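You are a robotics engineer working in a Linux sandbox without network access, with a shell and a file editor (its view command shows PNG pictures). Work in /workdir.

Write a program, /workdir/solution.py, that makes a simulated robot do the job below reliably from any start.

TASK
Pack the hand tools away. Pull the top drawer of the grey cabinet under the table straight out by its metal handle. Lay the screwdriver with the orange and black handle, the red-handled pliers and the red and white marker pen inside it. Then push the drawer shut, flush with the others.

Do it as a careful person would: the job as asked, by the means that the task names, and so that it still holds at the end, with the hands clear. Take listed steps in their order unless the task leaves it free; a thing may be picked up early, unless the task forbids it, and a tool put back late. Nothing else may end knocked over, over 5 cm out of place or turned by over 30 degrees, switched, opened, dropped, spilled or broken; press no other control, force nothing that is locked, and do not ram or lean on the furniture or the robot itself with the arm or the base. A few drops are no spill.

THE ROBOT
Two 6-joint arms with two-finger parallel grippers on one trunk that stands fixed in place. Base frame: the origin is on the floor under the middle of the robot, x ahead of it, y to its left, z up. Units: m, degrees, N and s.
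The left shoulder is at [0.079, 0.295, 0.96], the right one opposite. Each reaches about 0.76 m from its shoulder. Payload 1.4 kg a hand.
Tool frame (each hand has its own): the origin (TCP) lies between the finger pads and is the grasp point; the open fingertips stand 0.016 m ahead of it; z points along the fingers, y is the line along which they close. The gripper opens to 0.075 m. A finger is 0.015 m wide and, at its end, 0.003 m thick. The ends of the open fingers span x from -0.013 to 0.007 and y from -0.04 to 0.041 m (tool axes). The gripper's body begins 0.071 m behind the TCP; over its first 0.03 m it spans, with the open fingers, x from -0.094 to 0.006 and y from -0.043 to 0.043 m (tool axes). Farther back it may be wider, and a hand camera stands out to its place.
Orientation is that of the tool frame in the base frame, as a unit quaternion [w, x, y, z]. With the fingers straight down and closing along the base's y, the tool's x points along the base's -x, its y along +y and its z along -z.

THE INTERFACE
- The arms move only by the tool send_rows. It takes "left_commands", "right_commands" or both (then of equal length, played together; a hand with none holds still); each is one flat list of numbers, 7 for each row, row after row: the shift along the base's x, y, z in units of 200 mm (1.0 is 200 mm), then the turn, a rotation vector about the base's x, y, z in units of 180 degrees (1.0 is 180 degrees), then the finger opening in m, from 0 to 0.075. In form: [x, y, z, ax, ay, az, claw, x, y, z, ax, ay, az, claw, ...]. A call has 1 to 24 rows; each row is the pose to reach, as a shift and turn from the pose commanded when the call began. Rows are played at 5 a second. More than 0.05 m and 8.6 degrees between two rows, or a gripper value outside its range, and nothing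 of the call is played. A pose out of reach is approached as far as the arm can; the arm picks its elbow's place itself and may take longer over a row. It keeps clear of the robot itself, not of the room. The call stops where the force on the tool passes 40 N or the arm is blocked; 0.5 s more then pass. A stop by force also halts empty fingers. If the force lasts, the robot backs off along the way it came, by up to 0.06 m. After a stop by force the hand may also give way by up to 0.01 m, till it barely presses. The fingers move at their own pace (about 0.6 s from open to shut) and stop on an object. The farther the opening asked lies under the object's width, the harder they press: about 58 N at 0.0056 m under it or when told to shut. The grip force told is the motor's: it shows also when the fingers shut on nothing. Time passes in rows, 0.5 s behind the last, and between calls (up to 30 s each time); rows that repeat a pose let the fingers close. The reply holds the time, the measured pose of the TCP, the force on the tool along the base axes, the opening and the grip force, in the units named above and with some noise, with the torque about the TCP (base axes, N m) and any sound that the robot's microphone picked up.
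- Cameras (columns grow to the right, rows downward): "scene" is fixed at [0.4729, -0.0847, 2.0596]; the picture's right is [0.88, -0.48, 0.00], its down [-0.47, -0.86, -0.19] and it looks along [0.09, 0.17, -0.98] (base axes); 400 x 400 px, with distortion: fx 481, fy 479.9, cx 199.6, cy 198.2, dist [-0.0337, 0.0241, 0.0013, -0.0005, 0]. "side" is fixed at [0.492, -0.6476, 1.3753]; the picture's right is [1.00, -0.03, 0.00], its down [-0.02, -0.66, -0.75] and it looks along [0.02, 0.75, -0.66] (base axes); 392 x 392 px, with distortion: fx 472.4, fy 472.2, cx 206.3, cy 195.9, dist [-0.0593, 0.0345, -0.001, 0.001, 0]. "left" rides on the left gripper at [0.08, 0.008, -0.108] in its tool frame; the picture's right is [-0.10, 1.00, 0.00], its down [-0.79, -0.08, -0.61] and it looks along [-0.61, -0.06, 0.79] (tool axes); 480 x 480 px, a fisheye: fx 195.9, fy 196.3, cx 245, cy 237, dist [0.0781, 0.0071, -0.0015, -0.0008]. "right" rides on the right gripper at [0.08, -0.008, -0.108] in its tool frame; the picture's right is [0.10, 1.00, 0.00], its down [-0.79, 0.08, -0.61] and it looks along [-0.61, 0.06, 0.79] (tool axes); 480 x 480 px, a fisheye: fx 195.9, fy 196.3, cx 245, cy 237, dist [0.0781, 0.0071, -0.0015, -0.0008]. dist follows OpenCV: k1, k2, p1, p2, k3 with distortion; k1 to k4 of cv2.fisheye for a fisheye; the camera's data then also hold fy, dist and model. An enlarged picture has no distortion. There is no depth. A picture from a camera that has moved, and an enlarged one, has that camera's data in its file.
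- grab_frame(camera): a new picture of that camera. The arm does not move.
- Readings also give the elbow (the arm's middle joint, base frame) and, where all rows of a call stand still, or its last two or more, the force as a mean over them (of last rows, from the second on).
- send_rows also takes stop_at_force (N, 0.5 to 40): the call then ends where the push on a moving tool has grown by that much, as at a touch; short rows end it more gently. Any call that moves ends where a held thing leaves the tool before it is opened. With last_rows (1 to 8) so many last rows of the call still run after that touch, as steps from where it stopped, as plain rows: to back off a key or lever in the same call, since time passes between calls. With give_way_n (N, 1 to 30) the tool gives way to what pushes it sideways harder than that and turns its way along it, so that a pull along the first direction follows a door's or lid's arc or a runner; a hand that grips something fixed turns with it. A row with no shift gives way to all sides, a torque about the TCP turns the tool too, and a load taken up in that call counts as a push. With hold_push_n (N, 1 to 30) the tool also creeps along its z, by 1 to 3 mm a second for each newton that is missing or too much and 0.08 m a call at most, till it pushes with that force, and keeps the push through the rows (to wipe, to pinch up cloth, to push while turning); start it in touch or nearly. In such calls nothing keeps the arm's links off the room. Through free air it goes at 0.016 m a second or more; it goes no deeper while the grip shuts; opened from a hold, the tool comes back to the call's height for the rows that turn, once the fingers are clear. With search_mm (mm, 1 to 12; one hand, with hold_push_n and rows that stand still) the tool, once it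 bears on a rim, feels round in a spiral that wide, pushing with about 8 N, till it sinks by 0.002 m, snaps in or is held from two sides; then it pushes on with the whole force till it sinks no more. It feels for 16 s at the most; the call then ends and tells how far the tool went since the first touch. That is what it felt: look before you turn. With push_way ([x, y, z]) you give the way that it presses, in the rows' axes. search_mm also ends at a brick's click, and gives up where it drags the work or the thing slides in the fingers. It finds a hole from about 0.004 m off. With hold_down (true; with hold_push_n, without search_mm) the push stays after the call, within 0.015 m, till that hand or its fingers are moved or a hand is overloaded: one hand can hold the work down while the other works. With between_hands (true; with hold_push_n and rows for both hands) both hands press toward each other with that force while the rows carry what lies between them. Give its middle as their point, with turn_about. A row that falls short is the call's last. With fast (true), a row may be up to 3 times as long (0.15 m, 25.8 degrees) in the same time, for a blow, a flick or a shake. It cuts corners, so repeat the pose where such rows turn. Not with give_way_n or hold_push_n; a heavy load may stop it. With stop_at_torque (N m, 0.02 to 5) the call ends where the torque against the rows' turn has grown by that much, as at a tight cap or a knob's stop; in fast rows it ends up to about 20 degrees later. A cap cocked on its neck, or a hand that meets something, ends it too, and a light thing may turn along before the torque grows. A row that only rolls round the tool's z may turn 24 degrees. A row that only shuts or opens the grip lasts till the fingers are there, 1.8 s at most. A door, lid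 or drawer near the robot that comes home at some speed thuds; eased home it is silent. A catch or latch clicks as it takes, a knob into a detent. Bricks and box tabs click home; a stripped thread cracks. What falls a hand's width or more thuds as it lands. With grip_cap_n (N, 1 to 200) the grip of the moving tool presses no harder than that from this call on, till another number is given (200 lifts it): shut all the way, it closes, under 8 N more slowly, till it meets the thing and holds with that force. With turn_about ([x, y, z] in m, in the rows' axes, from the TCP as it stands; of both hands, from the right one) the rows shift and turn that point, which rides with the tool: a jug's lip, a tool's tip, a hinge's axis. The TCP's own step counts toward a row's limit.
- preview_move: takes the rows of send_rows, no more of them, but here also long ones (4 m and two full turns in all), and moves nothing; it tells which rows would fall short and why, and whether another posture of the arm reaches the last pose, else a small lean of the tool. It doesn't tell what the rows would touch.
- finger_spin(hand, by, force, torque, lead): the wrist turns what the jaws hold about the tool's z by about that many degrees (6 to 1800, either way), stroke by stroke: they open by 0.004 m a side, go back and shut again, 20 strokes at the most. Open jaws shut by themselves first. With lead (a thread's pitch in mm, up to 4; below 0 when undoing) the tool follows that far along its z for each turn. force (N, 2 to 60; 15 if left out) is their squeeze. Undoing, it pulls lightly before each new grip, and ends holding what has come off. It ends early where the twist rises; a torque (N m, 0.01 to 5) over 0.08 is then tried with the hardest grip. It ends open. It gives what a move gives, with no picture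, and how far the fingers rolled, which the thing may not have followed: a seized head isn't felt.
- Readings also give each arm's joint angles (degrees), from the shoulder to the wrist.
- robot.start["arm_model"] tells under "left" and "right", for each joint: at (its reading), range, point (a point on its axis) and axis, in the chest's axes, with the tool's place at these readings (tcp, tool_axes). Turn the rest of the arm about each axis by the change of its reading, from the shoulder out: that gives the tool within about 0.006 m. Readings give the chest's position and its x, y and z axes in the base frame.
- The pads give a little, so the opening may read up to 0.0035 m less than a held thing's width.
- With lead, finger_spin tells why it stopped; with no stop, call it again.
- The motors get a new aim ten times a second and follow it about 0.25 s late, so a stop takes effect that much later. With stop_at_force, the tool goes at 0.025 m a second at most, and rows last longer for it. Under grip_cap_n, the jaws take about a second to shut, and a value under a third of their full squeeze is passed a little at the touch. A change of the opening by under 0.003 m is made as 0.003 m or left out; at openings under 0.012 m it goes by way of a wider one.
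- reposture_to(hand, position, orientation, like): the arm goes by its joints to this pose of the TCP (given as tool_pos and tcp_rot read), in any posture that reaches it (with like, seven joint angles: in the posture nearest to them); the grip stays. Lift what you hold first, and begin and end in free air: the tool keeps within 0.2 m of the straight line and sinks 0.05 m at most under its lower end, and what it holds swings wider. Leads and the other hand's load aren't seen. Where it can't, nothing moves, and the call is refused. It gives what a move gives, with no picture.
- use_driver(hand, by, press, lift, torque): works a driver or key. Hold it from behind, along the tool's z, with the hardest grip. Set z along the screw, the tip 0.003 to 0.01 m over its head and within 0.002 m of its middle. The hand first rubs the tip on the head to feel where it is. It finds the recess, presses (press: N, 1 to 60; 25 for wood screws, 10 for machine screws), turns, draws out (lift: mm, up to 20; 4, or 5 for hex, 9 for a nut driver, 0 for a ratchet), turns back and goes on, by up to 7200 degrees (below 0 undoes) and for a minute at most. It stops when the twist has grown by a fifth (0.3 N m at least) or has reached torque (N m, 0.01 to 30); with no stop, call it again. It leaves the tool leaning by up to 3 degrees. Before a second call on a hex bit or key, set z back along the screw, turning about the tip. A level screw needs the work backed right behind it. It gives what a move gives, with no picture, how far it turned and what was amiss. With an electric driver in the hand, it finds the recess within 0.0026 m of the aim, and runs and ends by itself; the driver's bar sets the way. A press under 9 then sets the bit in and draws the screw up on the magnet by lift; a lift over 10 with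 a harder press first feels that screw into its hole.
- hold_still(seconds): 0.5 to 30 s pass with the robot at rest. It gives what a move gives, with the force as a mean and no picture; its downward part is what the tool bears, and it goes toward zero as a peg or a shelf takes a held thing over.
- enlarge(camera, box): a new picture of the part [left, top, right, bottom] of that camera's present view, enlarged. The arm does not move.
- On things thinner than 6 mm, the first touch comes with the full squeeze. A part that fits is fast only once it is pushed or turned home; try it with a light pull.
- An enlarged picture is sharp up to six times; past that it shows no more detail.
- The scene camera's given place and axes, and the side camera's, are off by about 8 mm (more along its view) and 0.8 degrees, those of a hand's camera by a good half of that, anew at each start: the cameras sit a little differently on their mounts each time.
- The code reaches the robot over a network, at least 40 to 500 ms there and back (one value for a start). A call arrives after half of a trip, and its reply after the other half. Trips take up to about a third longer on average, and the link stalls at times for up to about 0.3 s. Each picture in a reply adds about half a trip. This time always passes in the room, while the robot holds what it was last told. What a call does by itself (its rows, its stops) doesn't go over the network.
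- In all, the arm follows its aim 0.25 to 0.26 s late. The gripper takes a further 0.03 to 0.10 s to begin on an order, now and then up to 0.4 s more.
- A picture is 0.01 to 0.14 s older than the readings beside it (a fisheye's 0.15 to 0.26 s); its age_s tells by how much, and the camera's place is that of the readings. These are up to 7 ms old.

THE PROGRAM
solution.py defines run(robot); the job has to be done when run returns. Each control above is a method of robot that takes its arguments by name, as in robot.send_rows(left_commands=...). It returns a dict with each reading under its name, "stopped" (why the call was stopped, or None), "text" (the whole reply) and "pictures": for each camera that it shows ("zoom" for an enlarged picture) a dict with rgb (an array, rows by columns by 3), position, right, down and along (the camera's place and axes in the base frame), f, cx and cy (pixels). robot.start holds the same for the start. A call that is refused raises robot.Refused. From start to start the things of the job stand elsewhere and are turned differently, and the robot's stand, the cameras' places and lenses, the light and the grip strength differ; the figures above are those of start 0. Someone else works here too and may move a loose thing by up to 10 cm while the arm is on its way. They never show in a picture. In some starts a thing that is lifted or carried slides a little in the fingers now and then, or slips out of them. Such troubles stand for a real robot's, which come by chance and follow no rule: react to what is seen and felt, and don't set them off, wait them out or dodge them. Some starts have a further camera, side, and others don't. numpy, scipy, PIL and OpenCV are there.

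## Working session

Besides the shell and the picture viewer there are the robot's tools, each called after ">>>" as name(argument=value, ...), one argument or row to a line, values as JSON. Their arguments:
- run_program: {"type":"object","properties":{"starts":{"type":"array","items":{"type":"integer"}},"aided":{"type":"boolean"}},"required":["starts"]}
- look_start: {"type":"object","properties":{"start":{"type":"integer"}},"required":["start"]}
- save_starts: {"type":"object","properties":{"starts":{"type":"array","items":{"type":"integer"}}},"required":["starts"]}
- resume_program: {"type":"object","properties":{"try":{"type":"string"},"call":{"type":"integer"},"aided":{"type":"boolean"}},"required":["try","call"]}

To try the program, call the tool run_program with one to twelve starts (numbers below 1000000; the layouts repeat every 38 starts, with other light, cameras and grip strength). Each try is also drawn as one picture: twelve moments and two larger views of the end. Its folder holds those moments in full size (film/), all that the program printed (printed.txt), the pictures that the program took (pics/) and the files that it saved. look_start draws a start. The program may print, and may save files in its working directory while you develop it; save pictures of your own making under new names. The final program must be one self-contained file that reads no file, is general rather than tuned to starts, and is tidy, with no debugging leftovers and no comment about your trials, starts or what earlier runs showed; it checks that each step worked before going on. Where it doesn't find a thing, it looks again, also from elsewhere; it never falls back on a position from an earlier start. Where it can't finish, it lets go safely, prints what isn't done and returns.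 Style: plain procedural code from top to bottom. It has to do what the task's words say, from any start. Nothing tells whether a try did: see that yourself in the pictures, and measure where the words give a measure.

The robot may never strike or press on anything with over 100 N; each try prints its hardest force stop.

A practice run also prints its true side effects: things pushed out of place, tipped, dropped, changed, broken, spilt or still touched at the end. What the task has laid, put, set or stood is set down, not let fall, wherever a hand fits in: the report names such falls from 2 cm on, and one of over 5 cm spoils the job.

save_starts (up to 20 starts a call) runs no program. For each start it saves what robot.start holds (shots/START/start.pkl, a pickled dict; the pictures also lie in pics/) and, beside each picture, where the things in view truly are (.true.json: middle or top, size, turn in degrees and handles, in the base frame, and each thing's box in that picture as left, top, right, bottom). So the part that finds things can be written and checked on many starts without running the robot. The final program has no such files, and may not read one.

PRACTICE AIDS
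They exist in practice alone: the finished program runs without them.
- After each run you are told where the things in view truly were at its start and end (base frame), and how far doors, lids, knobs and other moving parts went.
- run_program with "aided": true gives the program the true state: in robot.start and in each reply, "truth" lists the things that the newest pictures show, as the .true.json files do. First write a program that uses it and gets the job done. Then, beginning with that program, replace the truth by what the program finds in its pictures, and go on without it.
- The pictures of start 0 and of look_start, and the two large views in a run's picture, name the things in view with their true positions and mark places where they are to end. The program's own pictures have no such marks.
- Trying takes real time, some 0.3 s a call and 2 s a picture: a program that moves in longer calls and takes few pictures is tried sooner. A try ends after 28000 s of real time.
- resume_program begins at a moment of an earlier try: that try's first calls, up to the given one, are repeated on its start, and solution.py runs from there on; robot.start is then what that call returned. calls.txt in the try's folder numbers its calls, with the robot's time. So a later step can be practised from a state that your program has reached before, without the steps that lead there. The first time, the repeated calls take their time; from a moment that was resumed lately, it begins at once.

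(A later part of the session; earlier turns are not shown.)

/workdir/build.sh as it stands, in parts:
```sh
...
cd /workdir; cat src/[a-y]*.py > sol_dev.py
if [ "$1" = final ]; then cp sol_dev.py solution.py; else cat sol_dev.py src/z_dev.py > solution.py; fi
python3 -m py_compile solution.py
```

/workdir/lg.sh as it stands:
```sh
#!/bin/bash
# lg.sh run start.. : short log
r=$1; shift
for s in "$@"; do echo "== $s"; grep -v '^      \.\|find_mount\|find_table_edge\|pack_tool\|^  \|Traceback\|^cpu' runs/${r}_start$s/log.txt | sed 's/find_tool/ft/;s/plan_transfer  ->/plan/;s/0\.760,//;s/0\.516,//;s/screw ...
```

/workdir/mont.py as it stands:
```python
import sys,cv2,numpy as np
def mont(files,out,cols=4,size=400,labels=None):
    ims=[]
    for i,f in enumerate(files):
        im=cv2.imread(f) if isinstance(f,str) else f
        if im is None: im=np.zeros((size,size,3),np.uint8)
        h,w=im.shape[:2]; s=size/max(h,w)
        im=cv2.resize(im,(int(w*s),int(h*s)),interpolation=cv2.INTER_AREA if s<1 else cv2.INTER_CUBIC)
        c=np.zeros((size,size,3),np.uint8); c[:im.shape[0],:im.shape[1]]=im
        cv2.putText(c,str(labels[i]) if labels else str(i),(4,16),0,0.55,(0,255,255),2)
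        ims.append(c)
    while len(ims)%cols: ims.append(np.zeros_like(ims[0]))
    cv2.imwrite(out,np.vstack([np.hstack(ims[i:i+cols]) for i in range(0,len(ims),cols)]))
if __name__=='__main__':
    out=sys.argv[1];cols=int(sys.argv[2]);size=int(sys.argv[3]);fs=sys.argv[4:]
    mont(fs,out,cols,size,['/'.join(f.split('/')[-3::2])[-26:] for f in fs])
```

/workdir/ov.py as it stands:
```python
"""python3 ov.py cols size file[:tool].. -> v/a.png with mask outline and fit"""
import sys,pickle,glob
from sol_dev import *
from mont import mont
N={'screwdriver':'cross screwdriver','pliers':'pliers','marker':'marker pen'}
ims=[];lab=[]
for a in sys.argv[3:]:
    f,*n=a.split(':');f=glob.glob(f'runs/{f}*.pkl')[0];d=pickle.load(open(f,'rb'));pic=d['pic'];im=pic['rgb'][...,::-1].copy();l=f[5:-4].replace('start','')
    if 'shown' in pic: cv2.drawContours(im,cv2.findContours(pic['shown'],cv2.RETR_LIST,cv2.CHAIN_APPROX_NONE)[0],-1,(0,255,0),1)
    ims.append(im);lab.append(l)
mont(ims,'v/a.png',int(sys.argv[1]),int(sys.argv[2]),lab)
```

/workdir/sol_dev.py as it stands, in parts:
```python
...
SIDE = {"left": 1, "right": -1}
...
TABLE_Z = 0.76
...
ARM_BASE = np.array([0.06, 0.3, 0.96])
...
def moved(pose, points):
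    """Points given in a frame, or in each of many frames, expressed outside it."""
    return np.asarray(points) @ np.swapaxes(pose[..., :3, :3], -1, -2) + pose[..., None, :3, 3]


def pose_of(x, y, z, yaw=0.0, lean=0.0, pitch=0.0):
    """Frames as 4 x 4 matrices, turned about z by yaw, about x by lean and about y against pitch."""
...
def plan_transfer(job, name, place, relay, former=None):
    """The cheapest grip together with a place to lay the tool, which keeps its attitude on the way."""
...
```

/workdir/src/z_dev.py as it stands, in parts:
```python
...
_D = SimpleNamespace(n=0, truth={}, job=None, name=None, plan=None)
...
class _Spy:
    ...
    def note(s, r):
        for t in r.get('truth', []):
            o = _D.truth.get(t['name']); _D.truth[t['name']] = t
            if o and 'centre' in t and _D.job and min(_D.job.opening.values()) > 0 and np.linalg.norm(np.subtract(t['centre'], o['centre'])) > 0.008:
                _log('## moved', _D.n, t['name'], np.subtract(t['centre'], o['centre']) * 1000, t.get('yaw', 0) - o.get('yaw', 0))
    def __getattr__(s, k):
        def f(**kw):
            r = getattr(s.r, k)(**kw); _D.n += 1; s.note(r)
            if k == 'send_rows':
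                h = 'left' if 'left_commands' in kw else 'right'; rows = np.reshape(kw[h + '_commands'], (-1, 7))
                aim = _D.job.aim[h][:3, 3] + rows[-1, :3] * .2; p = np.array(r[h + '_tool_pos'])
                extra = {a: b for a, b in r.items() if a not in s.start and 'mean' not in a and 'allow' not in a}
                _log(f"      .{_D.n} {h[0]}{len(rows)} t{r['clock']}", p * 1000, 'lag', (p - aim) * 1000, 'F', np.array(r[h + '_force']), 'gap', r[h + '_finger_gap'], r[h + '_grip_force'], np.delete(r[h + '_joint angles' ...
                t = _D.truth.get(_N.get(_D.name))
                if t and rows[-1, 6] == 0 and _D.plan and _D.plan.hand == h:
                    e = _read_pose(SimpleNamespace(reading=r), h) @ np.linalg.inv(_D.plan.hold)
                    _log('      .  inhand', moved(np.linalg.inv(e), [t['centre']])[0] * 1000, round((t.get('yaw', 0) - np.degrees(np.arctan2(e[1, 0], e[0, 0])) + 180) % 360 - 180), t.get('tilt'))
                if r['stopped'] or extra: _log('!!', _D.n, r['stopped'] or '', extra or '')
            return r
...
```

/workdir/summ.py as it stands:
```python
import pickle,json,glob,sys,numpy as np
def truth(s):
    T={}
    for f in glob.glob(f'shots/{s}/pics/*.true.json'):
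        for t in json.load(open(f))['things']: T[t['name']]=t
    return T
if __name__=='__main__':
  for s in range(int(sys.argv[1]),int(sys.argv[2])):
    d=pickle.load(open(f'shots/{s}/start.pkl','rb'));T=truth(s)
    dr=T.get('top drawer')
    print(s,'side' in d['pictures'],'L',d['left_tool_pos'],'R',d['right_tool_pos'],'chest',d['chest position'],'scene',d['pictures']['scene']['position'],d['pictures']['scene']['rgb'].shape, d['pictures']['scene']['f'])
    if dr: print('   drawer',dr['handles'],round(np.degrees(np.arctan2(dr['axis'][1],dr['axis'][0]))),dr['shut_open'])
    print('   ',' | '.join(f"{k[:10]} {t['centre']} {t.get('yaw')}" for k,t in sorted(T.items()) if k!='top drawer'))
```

```bash
cd /workdir && python3 - <<'E'
import re
p='src/z_dev.py';s=open(p).read()
s=s.replace("if o and 'centre' in t and _D.job","if o and t['name'] in ('cross screwdriver','pliers','marker pen','hex key','sponge','parts brush') and 'centre' in t and _D.job")
s=s.replace("and 'allow' not in a}","and 'allow' not in a and a != 'stops so far'}")
open(p,'w').write(s)
open('lg.sh','w').write(r'''#!/bin/bash
# lg.sh run start.. : short log
r=$1; shift
for s in "$@"; do echo "== $s"; grep -v '^      \.\|find_mount\|find_table_edge\|pack_tool\|^  \|Traceback\|^cpu\|moved.*\(slot car\|motor\|tyre\|clip\)\|^!! [0-9]*  {.stops so far.: [^,]*}$' runs/${r}_start$s/log.txt | sed 's/find_tool/ft/;s/plan_transfer  ->/plan/;s/0\.760,//;s/0\.516,//;s/screwdriver/scr/;s/lay_down  \([a-z]*\) \[.*\] ->/lay \1/;s/find_cabinet  -> (<[^>]*>/cab (/;s/\([^0-9]\)0\./\1./g' | cut -c1-200; done
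''')
E
./lg.sh 009 15 5 | grep -v 'stops so far' | head -120
```

```text
== 15
6 cab ( .827) ERR<-.002,-.002,-.009,-0>
9 cab ( .750) ERR<-.009,-.003,-.008,-0>
12 grip_handle  -> None 
14 slide_drawer  .320 .012 -> None .291
## moved 16 top drawer [-6. -6.  .] 0
18 ft scr -> (<.366,.298,-128> .761) ERR<-.000,-.003,-.015,-0>
18 plan [left 180 2 15 20 1.3/2.9 goal<.060,-.040,-165>] 
21 ft scr -> (<.380,.302,-127> .739) ERR<-.011,.005,-.015,1>
21 plan [left 180 2 15 20 1.3/2.9 goal<.060,-.040,-165>] 
24 ft scr -> (<.378,.302,-126> .661) ERR<-.010,.003,-.015,2>
33 feel_down left -> .005 
34 pick_up  -> True 
47 feel_down left -> .012 
## moved 49 cross scr [  5.   7. -22.] .0
53 lay scr True TRUE<.023,-.050,.531,-172> tilt 0 drawer .2843
56 ft pliers -> (<.713,.433,119> .856) ERR<.002,.015,-.008,-0>
56 plan [left 180 5 30 15 4.4/6.8 goal<.060,.030,-165>] 
60 ft pliers -> (<.731,.437,120> .864) ERR<-.004,-.003,-.008,1>
60 plan [left 180 5 30 30 4.8/7.8 goal<.080,.030,-165>] 
63 ft pliers -> (<.730,.432,120> .843) ERR<-.007,.001,-.008,1>
71 feel_down left -> .011 
72 pick_up  -> True 
90 feel_down left -> .026 
96 lay pliers True TRUE<.040,.037,.523,-157> tilt 1 drawer .2842
99 ft marker -> (<.572,.165,71> .854) ERR<-.001,.008,-.009,-1>
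99 plan [left 0 2 -10 25 1.3/3.0 goal<.180,-.010,90>] 
102 ft marker -> (<.593,.169,72> .814) ERR<.008,-.011,-.009,-0>
102 plan [left 0 2 -10 25 1.3/3.1 goal<.180,-.010,90>] 
105 ft marker -> (<.591,.181,72> .773) ERR<.020,-.005,-.009,-0>
114 feel_down left -> .005 
115 pick_up  -> True 
127 feel_down left -> .012 
133 lay marker True TRUE<.163,-.023,.524,89> tilt 18 drawer .2838
RuntimeError: the drawer's handle could not be gripped

== 5
6 cab ( .859) ERR<-.007,.009,-.004,-1>
9 cab ( .872) ERR<-.006,.004,-.002,-1>
12 grip_handle  -> None 
14 slide_drawer  .320 .012 -> None .289
18 ft scr -> (<.248,.311,161> .713) ERR<.006,-.009,-.015,-1>
18 plan [left 180 0 0 0 .1/.9 goal<.060,-.040,180>] 
21 ft scr -> (<.260,.303,159> .753) ERR<-.008,-.005,-.015,-3>
21 plan [left 180 0 0 0 .1/.9 goal<.060,-.040,180>] 
## moved 22 cross scr [31.  5.  .] -1.0
## moved 23 cross scr [24.  3.  .] .0
24 ft scr -> (<.313,.306,159> .717) ERR<-.008,.001,-.015,-2>
24 plan [left 180 0 0 0 .1/.9 goal<.060,-.040,180>] 
27 ft scr -> (<.315,.310,159> .798) ERR<-.009,-.004,-.015,-2>
27 plan [left 180 0 0 0 .1/.9 goal<.060,-.040,180>] 
30 ft scr -> (<.312,.311,159> .803) ERR<-.005,-.004,-.015,-2>
40 feel_down left -> -.001 
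41 pick_up  -> True 
57 feel_down left -> .002 
63 lay scr True TRUE<.025,-.031,.531,162> tilt 22 drawer .2843
66 ft pliers -> (<.584,.531,-50> .846) ERR<-.012,.013,-.008,-1>
66 plan [left 180 2 -10 10 1.7/2.4 goal<.100,.040,-0>] 
69 ft pliers -> (<.592,.530,-51> .880) ERR<-.007,.019,-.008,-2>
69 plan [left 180 2 -10 10 1.8/2.5 goal<.100,.040,-0>] 
72 ft pliers -> (<.589,.528,-50> .860) ERR<-.006,.015,-.008,-1>
82 feel_down left -> .005 
83 pick_up  -> True 
!! 84 stopped in row 8 (left hand): the held thing left the tool; the commanded pose is now the measured one {'stopped in row 8 (left hand)': 'the held thing left the tool; the commanded pose is now t
86 lay pliers False TRUE<-.400,-.274,.768,75> tilt 1 drawer .2843
88 ft pliers -> (<.568,.514,-65> .728) ERR<-.012,.013,-.008,-5>
88 plan [left 0 2 10 -5 1.6/2.3 goal<.080,.040,-0>] 
92 ft pliers -> (<.581,.507,-65> .746) ERR<.000,.021,-.008,-5>
92 plan [left 0 2 10 -5 1.7/2.3 goal<.080,.040,-0>] 
95 ft pliers -> (<.586,.488,-65> .600) ERR<.020,.015,-.008,-5>
104 feel_down left -> .005 
105 pick_up  -> True 
!! 106 stopped in row 11 (left hand): the held thing left the tool; the commanded pose is now the measured one {'stopped in row 11 (left hand)': 'the held thing left the tool; the commanded pose is no
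108 lay pliers False TRUE<-.331,-.228,.776,50> tilt 13 drawer .2843
111 ft pliers -> (<.554,.433,-87> .735) ERR<-.017,.009,-.016,-2>
111 plan [left 180 0 0 30 1.3/2.7 goal<.040,.020,-15>] 
114 ft pliers -> (<.562,.429,-89> .705) ERR<-.011,.016,-.016,-4>
114 plan [left 180 0 0 30 .9/2.3 goal<.040,.020,-15>] 
117 ft pliers -> (<.559,.427,-90> .652) ERR<-.010,.013,-.016,-5>
126 feel_down left -> .012 
127 pick_up  -> True 
!! 128 stopped in row 6 (left hand): the held thing left the tool; the commanded pose is now the measured one {'stopped in row 6 (left hand)': 'the held thing left the tool; the commanded pose is now 
130 lay pliers False TRUE<-.334,-.226,.776,47> tilt 14 drawer .2843
132 ft pliers -> (<.556,.434,-88> .735) ERR<-.017,.006,-.016,0>
132 plan [left 180 0 0 30 1.3/2.7 goal<.040,.020,-15>] 
135 ft pliers -> (<.565,.430,-89> .751) ERR<-.012,.014,-.016,-1>
135 plan [left 180 0 0 30 .9/2.3 goal<.040,.020,-15>] 
138 ft pliers -> (<.561,.429,-89> .719) ERR<-.012,.010,-.016,-1>
146 feel_down left -> .011 
147 pick_up  -> True 
!! 148 stopped in row 9 (left hand): the held thing left the tool; the commanded pose is now the measured one {'stopped in row 9 (left hand)': 'the held thing left the tool; the commanded pose is now 
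150 lay pliers False TRUE<-.284,-.209,.772,43> tilt 5 drawer .2843
152 ft pliers -> (<.534,.371,-95> .568) ERR<-.001,.007,-.012,-3>
152 plan [left 180 0 0 30 .6/1.9 goal<.040,.020,-15>] 
155 ft pliers -> (<.542,.357,-97> .493) ERR<.013,.016,-.012,-5>
157 ft pliers -> (<.533,.369,-96> .570) ERR<.001,.007,-.012,-4>
157 plan [left 180 0 0 30 .6/1.9 goal<.040,.020,-15>] 
160 ft pliers -> (<.542,.350,-97> .461) ERR<.019,.015,-.012,-5>
162 ft marker -> (<.660,.076,134> .863) ERR<.011,.002,-.009,-2>
162 plan [left 180 5 0 40 1.3/1.6 goal<.020,.020,-30>] 
166 ft marker -> (<.622,.119,-46> .819) ERR<.068,-.002,-.009,178>
166 plan [left 0 5 0 40 1.1/1.9 goal<.040,.030,150>] 
169 ft marker -> (<.613,.125,-47> .718) ERR<.079,-.000,-.009,177>
178 feel_down left -> .008 
179 pick_up  -> True 
192 feel_down left -> .010 
## moved 194 marker pen [ -1. -12. -18.] 338.0
## moved 195 marker pen [  3.  23. -35.] -341.0
198 lay marker True TRUE<-.021,.051,.525,-37> tilt 0 drawer .284
204 grip_handle  -> None 
205 slide_drawer  .020 .012 -> None .028
!! 206  {'heard': 'click'}
206 slide_drawer  -.016 .003 -> None -.010
207 slide_drawer  -.014 .012 -> None -.010
```

```bash
cd /workdir && ls runs/009_start5/ runs/009_start5/film | head -70 | tr '\n' ' '; python3 ov.py 4 400 009_start5/p069 009_start5/p072 009_start5/p092 009_start5/p095 009_start5/p114 009_start5/p117 009_start5/p166 009_start5/p169
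```

```text
runs/009_start5/: calls.txt film film.png log.txt p003_scene.pkl p006_right.pkl p009_right.pkl p018_scene.pkl p021_left.pkl p024_left.pkl p027_left.pkl p030_left.pkl p046_left.pkl p063_left.pkl p066_scene.pkl p069_left.pkl p072_left.pkl p086_left.pkl p088_scene.pkl p092_left.pkl p095_left.pkl p108_left.pkl p111_scene.pkl p114_left.pkl p117_left.pkl p130_left.pkl p132_scene.pkl p135_left.pkl p138_left.pkl p150_left.pkl p152_scene.pkl p155_left.pkl p157_scene.pkl p160_left.pkl p162_scene.pkl p166_left.pkl p169_left.pkl p183_left.pkl p198_left.pkl pics printed.txt solution.py  runs/009_start5/film: 00_0s.png 01_20s.png 02_46s.png 03_69s.png 04_95s.png 05_123s.png 06_159s.png 07_192s.png 08_227s.png 09_277s.png 10_327s.png 11_385s.png 
```

View /workdir/v/a.png

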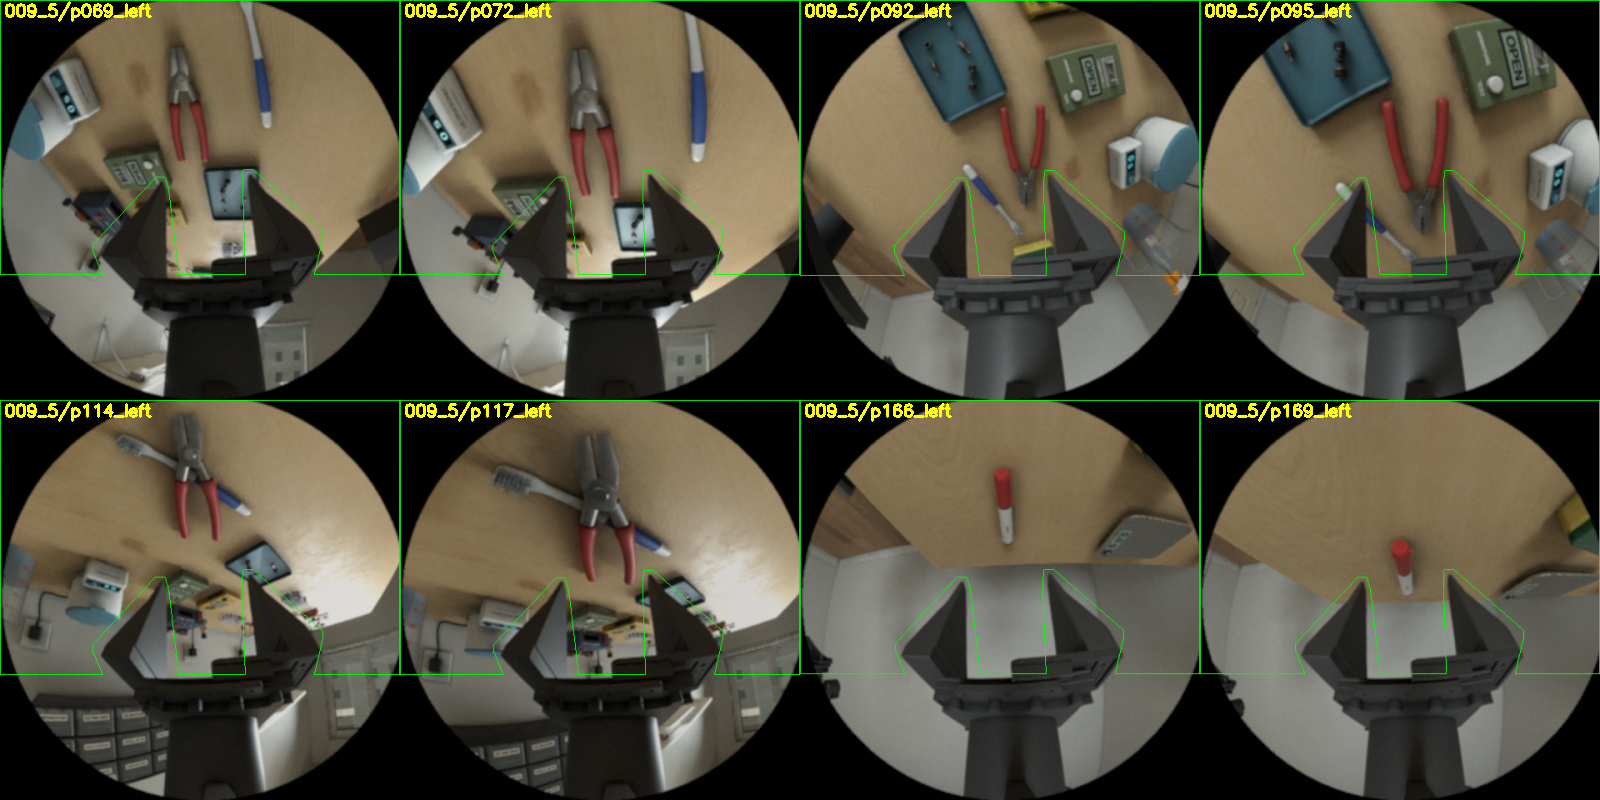

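```bash
cd /workdir && grep -v 'stops so far.: [^,]*}$\|moved' runs/009_start5/log.txt | awk '/^      \.(7[89]|8[0-4]|10[2-6]|12[4-8]|14[5-8]) /{p=1;print;next} /inhand/{if(p)print;next} {p=0}' | cut -c7-170
```

```text
.78 l1 t136.2 [566.7 525.2 791.9] lag [ 3.9 -0.8  9.1] F [ 1.6 -0.7  2.2] gap 0.0401 0.2 [-25  65  47  60 102 105]
.79 l1 t137.0 [566.6 525.7 786.4] lag [ 4.2 -0.8  8.6] F [ 1.7 -0.4  1.5] gap 0.0401 0.1 [-25  66  48  59 102 105]
.80 l1 t137.9 [566.9 525.9 784.1] lag [ 4.4 -1.2 11.3] F [ 1.8 -0.3  3.5] gap 0.0401 0.4 [-25  66  48  58 102 105]
.81 l1 t138.8 [566.8 526.  783.6] lag [ 4.2 -1.7 15.8] F [ 1.9 -0.7  5.8] gap 0.0401 0.2 [-25  66  48  58 102 105]
.82 l1 t139.7 [566.9 526.2 783.4] lag [ 4.3 -1.5 20.6] F [3.2 0.2 5.9] gap 0.0401 0.3 [-25  66  48  58 102 105]
.83 l7 t141.8 [566.5 525.7 781.4] lag [ 3.6 -2.3 20.8] F [-2.7 -1.5  5.2] gap 0.0132 55.8 [-25  66  48  58 102 105]
.  inhand [  7.5 -14.9   4. ] -5 1
.84 l24 t144.9 [556.  464.2 828.7] lag [ 18.3 320.5  -7.2] F [ 1.9 -0.1 -0.1] gap 0.0 42.3 [-19  55  59  60 102  99]
.  inhand [-38.2   2.6 -42.8] 1 1
.102 l1 t174.6 [552.4 509.4 783.9] lag [0.2 0.6 6.4] F [6.3 2.3 1.2] gap 0.0401 0.1 [-16  64  54  53  96 -81]
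.103 l1 t175.5 [552.5 509.3 783.1] lag [-1.7 -0.5 10.6] F [-9.6 -2.7  1.8] gap 0.0401 0.6 [-16  64  54  53  96 -81]
.104 l1 t176.4 [552.5 509.5 782.8] lag [-1.7 -0.3 15.3] F [-7.3 -2.1  3.9] gap 0.0401 0.5 [-16  64  54  53  96 -81]
.105 l7 t178.5 [552.1 510.  781.6] lag [-2.4  0.1 16.3] F [-7.9 -2.5  5.7] gap 0.0139 55.5 [-16  64  54  53  96 -81]
.  inhand [  4.5 -13.6   3.9] -7 1
.106 l24 t182.2 [545.2 387.8 828.9] lag [ 10.4 269.5  -6.7] F [-2.2  0.1 -1.4] gap 0.0 41.8 [ -3  48  74  50  96 -86]
.  inhand [-42.  -14.3 -35.3] -2 13
.124 l1 t213.1 [562.2 428.9 789.1] lag [ 3.2  0.4 12.5] F [ 0.3 -0.6  4.7] gap 0.0749 0.1 [-10  62  55  57 120  80]
.125 l1 t214.0 [562.1 429.4 788.7] lag [ 3.1  0.9 17.1] F [ 2.3 -0.3  5.3] gap 0.0749 0.0 [-10  62  55  57 120  80]
.126 l1 t214.9 [562.5 429.7 788.7] lag [ 3.5  1.2 22.1] F [10.3 -0.6  6. ] gap 0.0749 0.1 [ -9  62  55  57 120  79]
.127 l7 t217.2 [555.4 430.9 787.8] lag [-3.6  2.4 21.2] F [-3.6 -1.2  7. ] gap 0.0509 55.8 [-10  62  55  59 120  79]
.  inhand [15.  -7.3  4.9] 5 13
.128 l24 t220.4 [555.1 401.8 828.4] lag [ 33.3 368.5  -6.4] F [-0.9 -0.5  0.6] gap 0.0 33.3 [ -7  57  55  63 120  78]
.  inhand [-14.9  -4.6 -35.8] 6 14
.145 l1 t248.7 [561.1 429.5 788.2] lag [ 1.5  1.3 11.6] F [7.4 0.8 5.2] gap 0.0749 0.0 [-10  63  53  59 120  80]
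.146 l1 t249.6 [561.1 429.7 787.4] lag [ 1.5  1.5 15.8] F [ 6.2 -0.4  5.9] gap 0.0749 0.0 [-10  63  53  59 120  80]
.147 l7 t251.9 [555.3 431.6 788.2] lag [-4.3  3.4 16.6] F [ 0.4 -0.1  4.7] gap 0.0511 54.6 [-10  62  54  59 121  79]
.  inhand [14.8 -7.1  4.5] 6 13
.148 l24 t255.4 [550.1 325.8 828.5] lag [ 30.9 294.9  -6.3] F [-0.5  1.1 -1.4] gap 0.0 27.5 [  2  51  65  56 119  74]
.  inhand [-36.5 -33.4 -40.3] 14 5
```

```bash
cd /workdir && for r in 008_start8 008_start22 009_start{0,3,4,6,15,26,37,5}; do echo == $r; grep 'inhand\|pick_up\|lay_down\|left the tool' runs/$r/log.txt | grep -v "^!! [0-9]*  {" | awk '/inhand/{if(n==0||n==1||n==2)print; n++; last=$0; next}{if(/lay_down/){print last; n=0}; if(!/pick_up/)print}' | sed 's/      \.  inhand//; s/lay_down  //;s/goal.*->//' | cut -c1-110 | awk '/^ \[/{printf "%s",$0;next}{print " ",$0}' | sed 's/  */ /g'; done
```

```text
== 008_start8
 
 49 screwdriver [left 180 0 5 15 0.8/1.6 True 
 
 80 pliers [left 180 5 15 20 2.8/4.1 True 
 
 112 marker [right 0 3 -5 45 2.5/4.9 True 
== 008_start22
 
 61 screwdriver [left 180 0 5 10 1.3/1.8 True 
 
 97 pliers [left 180 0 0 30 2.0/2.7 True 
 
 157 marker [left 180 5 -5 30 2.0/3.6 True 
== 009_start0
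 [-1.4 2.8 16. ] 4 20 [ 2.4 5.8 10.9] 5 25 [ 4.7 7.4 12.8] 5 24 [ 5. 6.9 13.6] 5 25 54 screwdriver [left 0 0 5 10 0.5/1.0 True TRUE<0.054,-0.062,0.531,-175> tilt 0 drawer 0.2848
 [-16.8 4.6 3.4] 1 6 [-12.3 5. 0.8] 1 7 [-12.7 5.4 2. ] 1 7 [-11.5 5.5 2.5] 1 5 99 marker [left 0 0 -5 45 3.9/4.7 True TRUE<0.025,0.030,0.523,145> tilt 54 drawer 0.2838
== 009_start3
 [-3.4 1.7 16.2] 5 12 [ 3.3 9.2 14. ] 5 21 [ 7.2 9.2 15.5] 5 19 [ 7.3 10.3 16.1] 5 20 61 screwdriver [left 0 0 5 10 0.9/1.3 True TRUE<0.054,-0.053,0.531,175> tilt 22 drawer 0.2902
 [-23.5 6.1 3.7] 1 7 [-8.6 8.8 3. ] 1 4 [-10.6 8.2 4.8] 1 4 [-10.7 8.7 4.3] 0 4 106 marker [left 0 3 0 25 1.3/1.7 True TRUE<0.048,-0.017,0.526,165> tilt 64 drawer 0.2902
== 009_start4
 [14.2 13. 18.1] 5 0 [19.8 11.3 11.2] 2 1 [23.9 12.8 11.8] 2 2 [24.7 13.3 11. ] 3 1 52 screwdriver [left 180 0 5 15 0.3/1.2 True TRUE<0.038,-0.064,0.531,-166> tilt 0 drawer 0.2954
 [ 9.3 -15.2 3.2] 21 1 [ 17.9 -13.8 1.2] 28 3 [20.7 -6.3 -0.7] 19 1 [19.7 -2.6 -0.5] 15 4 86 pliers [left 0 5 -25 -5 3.6/5.7 True TRUE<0.099,0.058,0.524,-163> tilt 2 drawer 0.2954
 [ 3.6 0.2 -1.7] -1 53 [-0.3 7.9 -2.7] -1 84 [-1.8 8.8 -2.5] 0 84== 009_start6
 [ 8.4 -1.7 14.8] -2 0 [ 7.4 -1.6 9.7] -1 3 [10.7 0.5 9.4] -2 1 [10.4 1.1 10.2] -2 0 52 screwdriver [left 0 1 -15 10 1.6/3.2 True TRUE<0.048,-0.038,0.531,178> tilt 0 drawer 0.2994
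 [-1.3 -7. 5.8] 4 1 [ 6.2 -16.2 1.4] 21 4 [ 8.5 -16.1 -1.8] 23 5 [ 8.9 -13. -0.7] 20 1 89 pliers [left 180 5 25 20 4.1/6.0 True TRUE<0.066,0.035,0.523,-145> tilt 1 drawer 0.2994
 [19.6 5. 3.4] 0 12 [17.9 0. 6.8] 1 14 [18.3 3.4 6.1] 0 14 [17.9 3. 6.8] 0 15 125 marker [right 180 6 5 35 1.9/4.5 True TRUE<0.024,0.040,0.537,-15> tilt 19 drawer 0.2874
== 009_start15
 [14. -6.1 15.5] -6 1 [ 16.3 -12.1 8.1] -6 3 [24.6 -7.5 5.4] -5 2 [21.7 3. 34.2] 1 17 53 screwdriver [left 180 2 15 20 1.3/2.9 True TRUE<0.023,-0.050,0.531,-172> tilt 0 drawer 0.2843
 [ 4.3 -8.5 -3.6] 2 1 [ 21.5 -29.5 -5.4] 27 6 [ 25.6 -30.4 -9.4] 26 7 [ 12.8 -15.9 -14.2] -1 7 96 pliers [left 180 5 30 30 4.8/7.8 True TRUE<0.040,0.037,0.523,-157> tilt 1 drawer 0.2842
 [-9.7 2.3 4.5] -2 13 [-16.7 6.4 4.3] -2 8 [-16.8 13.6 1.3] -2 8 [-17.2 12.7 3.3] -3 8 133 marker [left 0 2 -10 25 1.3/3.1 True TRUE<0.163,-0.023,0.524,89> tilt 18 drawer 0.2838
== 009_start26
 [10.5 1.3 17.9] 1 0 [17.2 4.6 15. ] 3 1 [17.7 6.8 12.1] 2 2 [19. 6.7 14.5] 3 6 61 screwdriver [left 180 0 5 15 1.1/1.8 True TRUE<0.044,-0.058,0.531,-167> tilt 0 drawer 0.2979
== 009_start37
 [ 2.6 -1.4 17.8] -3 1 [ 0.3 -3.2 16.2] -3 7 [ 0.4 -1.9 15.9] -3 5 [ 1.3 -2. 16.4] -2 6 52 screwdriver [left 0 0 -5 -5 0.2/0.8 True TRUE<0.080,0.050,0.531,158> tilt 0 drawer 0.2973
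 [ 3.6 -8.9 9.6] 0 1 [ 4.1 -5.7 4.4] -1 8 [ 3.9 -6.6 4. ] -1 8 [ 3.3 -5.7 3. ] -1 6 91 pliers [left 180 0 0 20 0.4/1.7 True TRUE<0.061,-0.037,0.523,-2> tilt 1 drawer 0.2972
 [-1. 0.6 12.1] -1 31 [-0.6 -3.1 7. ] 0 28 [ 0.5 -2.1 8.7] 0 29 [ 0.8 -2.3 8.7] -1 30 128 marker [left 0 4 -10 -10 0.9/2.8 True TRUE<0.129,-0.016,0.524,160> tilt 162 drawer 0.2972
== 009_start5
 [10.6 5.1 17.9] 4 13 [17.8 7.8 6.9] 2 16 [23.2 7.1 6.7] 1 16 [26.2 6.3 9.3] 1 12 63 screwdriver [left 180 0 0 0 0.1/0.9 True TRUE<0.025,-0.031,0.531,162> tilt 22 drawer 0.2843
 [ 7.5 -14.9 4. ] -5 1 [-38.2 2.6 -42.8] 1 1 !! 84 stopped in row 8 (left hand): the held thing left the tool; the commanded pose is now the measured one {
 [-38.2 2.6 -42.8] 1 1 86 pliers [left 180 2 -10 10 1.8/2.5 False TRUE<-0.400,-0.274,0.768,75> tilt 1 drawer 0.2843
 [-35. 470.2 -94.9] 40 1 [ 4.5 -13.6 3.9] -7 1 [-42. -14.3 -35.3] -2 13 !! 106 stopped in row 11 (left hand): the held thing left the tool; the commanded pose is now the measured one
 [-42. -14.3 -35.3] -2 13 108 pliers [left 0 2 10 -5 1.7/2.3 False TRUE<-0.331,-0.228,0.776,50> tilt 13 drawer 0.2843
 [ 83.7 -373.8 -225. ] -129 13 [-125.8 -443.2 -240.7] -164 13 [15. -7.3 4.9] 5 13 !! 128 stopped in row 6 (left hand): the held thing left the tool; the commanded pose is now the measured one 
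 [-14.9 -4.6 -35.8] 6 14 130 pliers [left 180 0 0 30 0.9/2.3 False TRUE<-0.334,-0.226,0.776,47> tilt 14 drawer 0.2843
 [ -12. 463.1 -197.2] 12 14 [14.8 -7.1 4.5] 6 13 [-36.5 -33.4 -40.3] 14 5 !! 148 stopped in row 9 (left hand): the held thing left the tool; the commanded pose is now the measured one 
 [-36.5 -33.4 -40.3] 14 5 150 pliers [left 180 0 0 30 0.9/2.3 False TRUE<-0.284,-0.209,0.772,43> tilt 5 drawer 0.2843
 [ 31.3 449.6 -222.9] 8 5 [66.6 5.4 -0.2] -179 1 [81. 11.1 1.7] -179 3 [52. 7.5 52.6] 178 66 198 marker [left 0 5 0 40 1.1/1.9 True TRUE<-0.021,0.051,0.525,-37> tilt 0 drawer 0.284
```

```bash
cd /workdir && ls runs/009_start15/*.pkl runs/009_start6/*.pkl | sed 's/.*start//' | tr '\n' ' '; python3 ov.py 4 400 009_start5/p046 009_start5/p063 009_start5/p183 009_start5/p198 009_start15/p096 009_start15/p133 009_start6/p089 009_start6/p125 009_start15/p099 009_start5/p162 009_start37/p128 009_start4/p086
```

```text
15/p003_scene.pkl 15/p006_right.pkl 15/p009_right.pkl 15/p018_scene.pkl 15/p021_left.pkl 15/p024_left.pkl 15/p039_left.pkl 15/p053_left.pkl 15/p056_scene.pkl 15/p060_left.pkl 15/p063_left.pkl 15/p077_left.pkl 15/p096_left.pkl 15/p099_scene.pkl 15/p102_left.pkl 15/p105_left.pkl 15/p119_left.pkl 15/p133_left.pkl 6/p003_scene.pkl 6/p006_right.pkl 6/p009_right.pkl 6/p018_scene.pkl 6/p021_left.pkl 6/p024_left.pkl 6/p038_left.pkl 6/p052_left.pkl 6/p055_scene.pkl 6/p059_left.pkl 6/p062_left.pkl 6/p077_left.pkl 6/p089_left.pkl 6/p092_scene.pkl 6/p095_right.pkl 6/p098_right.pkl 6/p112_right.pkl 6/p125_right.pkl 
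```

View /workdir/v/a.png

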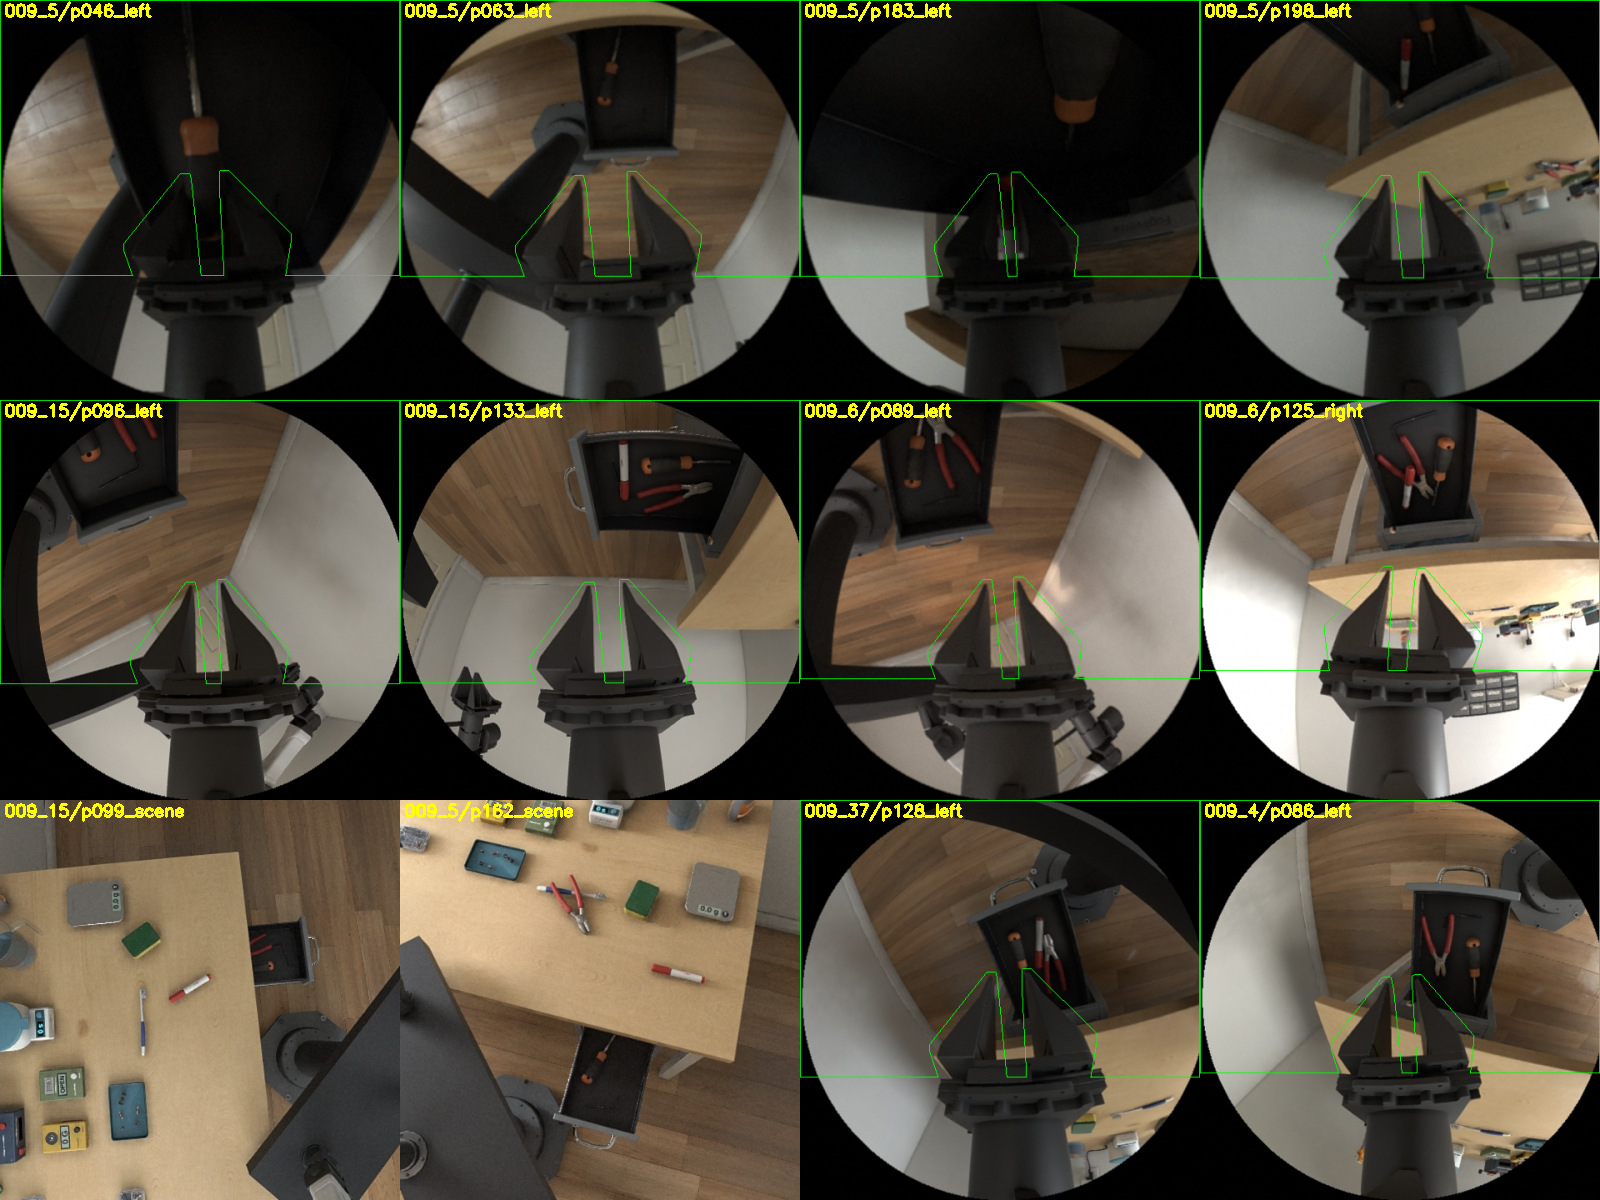

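```bash
cd /workdir && cat t12.py; cat > t17.py <<'E'
from sol_dev import *
from summ import truth
N={'screwdriver':'cross screwdriver','pliers':'pliers','marker':'marker pen'}
for s in range(38):
    T=truth(s);H=T['top drawer']['handles'][0];cab=pose_of(H[0],H[1],0,-135);o=f'{s:2d} '
    for k in ('pliers','marker'):
        P=pose_of(*T[N[k]]['centre'][:2],TABLE_Z,T[N[k]]['yaw'])
        job=SimpleNamespace(cabinet=cab,pulled=0.29,clutter=cKDTree(np.zeros((1,3))))
        p=plan_transfer(job,k,P,True)
        d=P[:2,3]-ARM_BASE[:2]*[1,SIDE[p.hand]];psi=(T[N[k]]['yaw']-np.degrees(np.arctan2(d[1],d[0]))+180)%360-180
        o+=f'| {k[0]} r{np.linalg.norm(d):.2f} psi{psi:4.0f} {p.hand[0]} sp{p.key[2]} l{p.key[3]:3d} p{p.key[4]:3d} c{p.cost:.1f}{"R" if p.goal[2,3]>.7 else " "}'
        if k=='pliers':
            b=T['parts brush'];B=np.linalg.inv(pose_of(*P[:3,3],np.degrees(np.arctan2(d[1],d[0]))))@pose_of(*b['centre'],b['yaw'])
            o+=f'br({B[0,3]:.2f},{B[1,3]:.2f},{np.degrees(np.arctan2(B[1,0],B[0,0]))%180:.0f})'
        else: o+=f'edge{(np.linalg.inv(cab)@P)[0,3]:.2f},{(np.linalg.inv(cab)@P)[1,3]:.2f}'
    print(o.replace('0.','.'))
E
python3 t17.py
```

```text
from sol_dev import *;from summ import truth;import sys,time
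N={'screwdriver':'cross screwdriver','pliers':'pliers','marker':'marker pen'}
def loc(job,P):
    L=np.linalg.inv(job.cabinet)@P;return f"({L[0,3]:.2f},{L[1,3]:.2f},{np.degrees(np.arctan2(L[1,0],L[0,0])):.0f})"
for s in range(int(sys.argv[1]),38,2):
    T=truth(s);H=T['top drawer']['handles'][0];job=SimpleNamespace(cabinet=pose_of(H[0],H[1],0,-135),pulled=0.295)
    P={n:pose_of(*T[N[n]]['centre'][:2],TABLE_Z,T[N[n]]['yaw']) for n in N};line=f'{s:2d}';t=time.time()
    for n in N:
        pts=[]
        for m in N:
            if m!=n:
                pp=tool_pattern(m,WOOD,0.004,0.0001)[0];pts.append(moved(P[m],np.c_[pp,np.full(len(pp),0.012)]))
        job.clutter=cKDTree(np.vstack(pts))
        for k in range(2):
            g=plan_transfer(job,n,P[n],k==0)
            if g is None: line+=' | NONE';break
            line+=f" {'|' if k==0 else '>'} {g.key[0][0]} s{g.key[2]} l{g.key[3]} p{g.key[4]} {loc(job,g.goal)} {g.cost:.1f}/{g.total:.1f}"
            P[n]=g.goal
            if g.goal[2,3]<0.6:break
    print(line,f't{time.time()-t:.0f}',flush=True)
 0 | p r.68 psi-104 l sp2 l-30 p 30 c5.4 br(-.13,-.04,124)| m r.71 psi  14 l sp1 l -5 p 45 c2.9 edge-.18,.14
 1 | p r.67 psi 140 l sp5 l 15 p 45 c3.5 br(-.16,-.05,126)| m r.61 psi 157 l sp5 l  5 p 30 c1.1 edge-.16,.06
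 2 | p r.66 psi 113 l sp5 l 25 p 25 c4.2 br(-.15,-.05,125)| m r.57 psi -13 l sp4 l  0 p 25 c.6 edge-.25,-.04
 3 | p r.72 psi -63 l sp3 l 30 p 35 c5.9Rbr(-.16,.00,129)| m r.57 psi   2 l sp4 l  0 p 25 c.6 edge-.13,.01Traceback (most recent call last):
  File "/workdir/t17.py", line 13, in <module>
    b=T['parts brush'];B=np.linalg.inv(pose_of(*P[:3,3],np.degrees(np.arctan2(d[1],d[0]))))@pose_of(*b['centre'],b['yaw'])
      ~^^^^^^^^^^^^^^^
KeyError: 'parts brush'
```

```bash
cd /workdir && sed -i "s/if k=='pliers':/if k=='pliers' and 'parts brush' in T:/; s/range(38)/range(4,38)/" t17.py && python3 t17.py
```

```text
 4 | p r.67 psi 108 l sp5 l 25 p 30 c4.4 edge-.43,-.21| m r.74 psi-148 r sp8 l-20 p 45 c5.6 edge-.13,.11
 5 | p r.56 psi -71 l sp2 l  0 p-10 c1.6 br(-.06,-.09,121)| m r.65 psi 157 l sp5 l  5 p 40 c1.5 edge-.17,.10
 6 | p r.65 psi 103 l sp5 l 25 p 20 c4.0 br(-.08,-.04,136)| m r.63 psi-169 r sp5 l  0 p 35 c1.1 edge-.09,-.00
 7 | p r.55 psi -88 l sp2 l  5 p 10 c1.5 br(-.07,-.05,121)| m r.49 psi-121 l sp4 l  0 p 10 c.3 edge-.10,.01
 8 | p r.60 psi 112 l sp5 l 15 p 20 c2.4 br(-.06,-.07,128)| m r.65 psi  37 r sp3 l -5 p 40 c1.7 edge-.10,.07
 9 | p r.68 psi 117 l sp5 l 30 p 25 c5.2 edge-.48,-.12| m r.53 psi -65 l sp4 l  5 p 15 c.6 edge-.10,-.03
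10 | p r.65 psi -63 l sp2 l 20 p 25 c3.4 br(-.09,-.08,131)| m r.54 psi 150 l sp5 l  0 p 30 c.8 edge-.08,-.08
11 | p r.68 psi -51 l sp2 l 20 p 35 c3.7 br(-.18,-.04,135)| m r.62 psi 123 l sp5 l 15 p 25 c2.1 edge-.24,.01
12 | p r.63 psi 139 l sp5 l 10 p 35 c2.6 br(-.13,-.04,135)| m r.53 psi -23 r sp3 l  0 p 20 c.5 edge-.05,-.01
13 | p r.58 psi -70 l sp2 l  0 p-15 c1.7 br(-.08,-.10,120)| m r.57 psi-162 l sp5 l  0 p 25 c.7 edge-.14,.03
14 | p r.69 psi  36 l sp6 l-20 p 30 c3.8 br(-.12,-.07,133)| m r.61 psi-153 r sp5 l  0 p 35 c1.1 edge-.09,-.09
15 | p r.68 psi 107 l sp5 l 30 p 25 c5.2 br(-.12,-.08,131)| m r.54 psi  87 l sp3 l -5 p 30 c1.2 edge-.18,-.13
16 | p r.60 psi-103 l sp2 l-15 p 20 c2.5 br(-.10,-.05,134)| m r.49 psi  -0 l sp4 l -5 p 15 c.5 edge-.19,-.11
17 | p r.66 psi -74 l sp2 l-25 p  5 c4.0 edge-.47,-.13| m r.62 psi-155 l sp5 l -5 p 30 c1.2 edge-.21,.02
18 | p r.66 psi -54 l sp2 l 20 p 30 c3.5 br(-.16,-.07,123)| m r.66 psi 127 l sp4 l 15 p 45 c2.9 edge-.25,.07
19 | p r.67 psi 161 l sp0 l  5 p 45 c2.7 br(-.12,-.05,124)| m r.59 psi -73 l sp3 l 15 p 15 c1.9 edge-.06,.07
20 | p r.61 psi -65 l sp2 l-10 p -5 c2.2 br(-.11,-.05,126)| m r.62 psi 146 l sp5 l  5 p 35 c1.3 edge-.25,.03
21 | p r.61 psi  95 l sp5 l-15 p  5 c2.5 br(-.10,-.02,129)| m r.52 psi -31 l sp4 l  0 p 20 c.4 edge-.11,-.01
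22 | p r.59 psi-155 l sp0 l  0 p 30 c.8 br(-.13,-.04,116)| m r.60 psi-147 l sp5 l  0 p 30 c1.0 edge-.25,.10
23 | p r.61 psi -38 l sp0 l  0 p 35 c1.2 br(-.11,-.07,131)| m r.67 psi 134 l sp5 l 15 p 45 c2.9 edge-.15,.10
24 | p r.68 psi -62 l sp2 l 25 p 30 c4.4 br(-.17,-.03,128)| m r.64 psi  63 l sp3 l-15 p 40 c2.8 edge-.20,.08
25 | p r.67 psi 119 l sp5 l 25 p 30 c4.5 br(-.16,-.05,126)| m r.56 psi 109 l sp5 l -5 p-15 c.7 edge-.21,-.02
26 | p r.70 psi -52 l sp2 l 30 p 30 c5.4 br(-.16,-.04,132)| m r.69 psi -47 l sp3 l 20 p 45 c3.9 edge-.15,.10
27 | p r.61 psi 110 l sp5 l-10 p-15 c2.1 br(-.06,-.06,122)| m r.67 psi 149 l sp5 l  5 p 45 c2.0 edge-.16,.11
28 | p r.63 psi 108 l sp5 l 20 p 20 c3.3 br(-.13,-.05,134)| m r.54 psi -19 l sp3 l  0 p 20 c.5 edge-.16,-.04
29 | p r.67 psi -67 l sp3 l-20 p-15 c3.7 br(-.14,-.01,123)| m r.64 psi -94 l sp4 l-25 p 20 c3.7 edge-.23,.08
30 | p r.70 psi -19 l sp2 l 10 p 45 c3.2 br(-.15,-.04,125)| m r.61 psi -60 l sp3 l 10 p 35 c1.9 edge-.16,.05
31 | p r.62 psi  34 l sp0 l  0 p 40 c1.2 br(-.11,-.07,123)| m r.52 psi 174 l sp4 l  0 p 15 c.3 edge-.19,-.06
32 | p r.61 psi  28 l sp0 l  0 p 35 c1.0 br(-.11,-.10,120)| m r.68 psi  16 l sp3 l -5 p 45 c1.9 edge-.24,.10
33 | p r.65 psi-137 l sp2 l-10 p 40 c2.8 br(-.12,-.05,118)| m r.44 psi  55 l sp4 l  0 p -5 c.2 edge-.13,-.09
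34 | p r.59 psi  97 l sp5 l-15 p  5 c2.3 br(-.08,-.04,127)| m r.49 psi -97 l sp4 l  0 p-15 c.3 edge-.19,-.09
35 | p r.62 psi  52 l sp5 l-10 p 30 c2.3 br(-.12,-.05,133)| m r.49 psi-148 l sp5 l  0 p 20 c.5 edge-.06,-.06
36 | p r.63 psi-168 l sp0 l  0 p 40 c1.3 br(-.12,-.09,113)| m r.58 psi -84 l sp4 l 15 p  5 c1.7 edge-.11,.09
37 | p r.54 psi 123 l sp0 l  0 p 25 c.6 br(-.10,-.02,127)| m r.59 psi 113 l sp5 l-10 p-15 c1.3 edge-.13,.13
```

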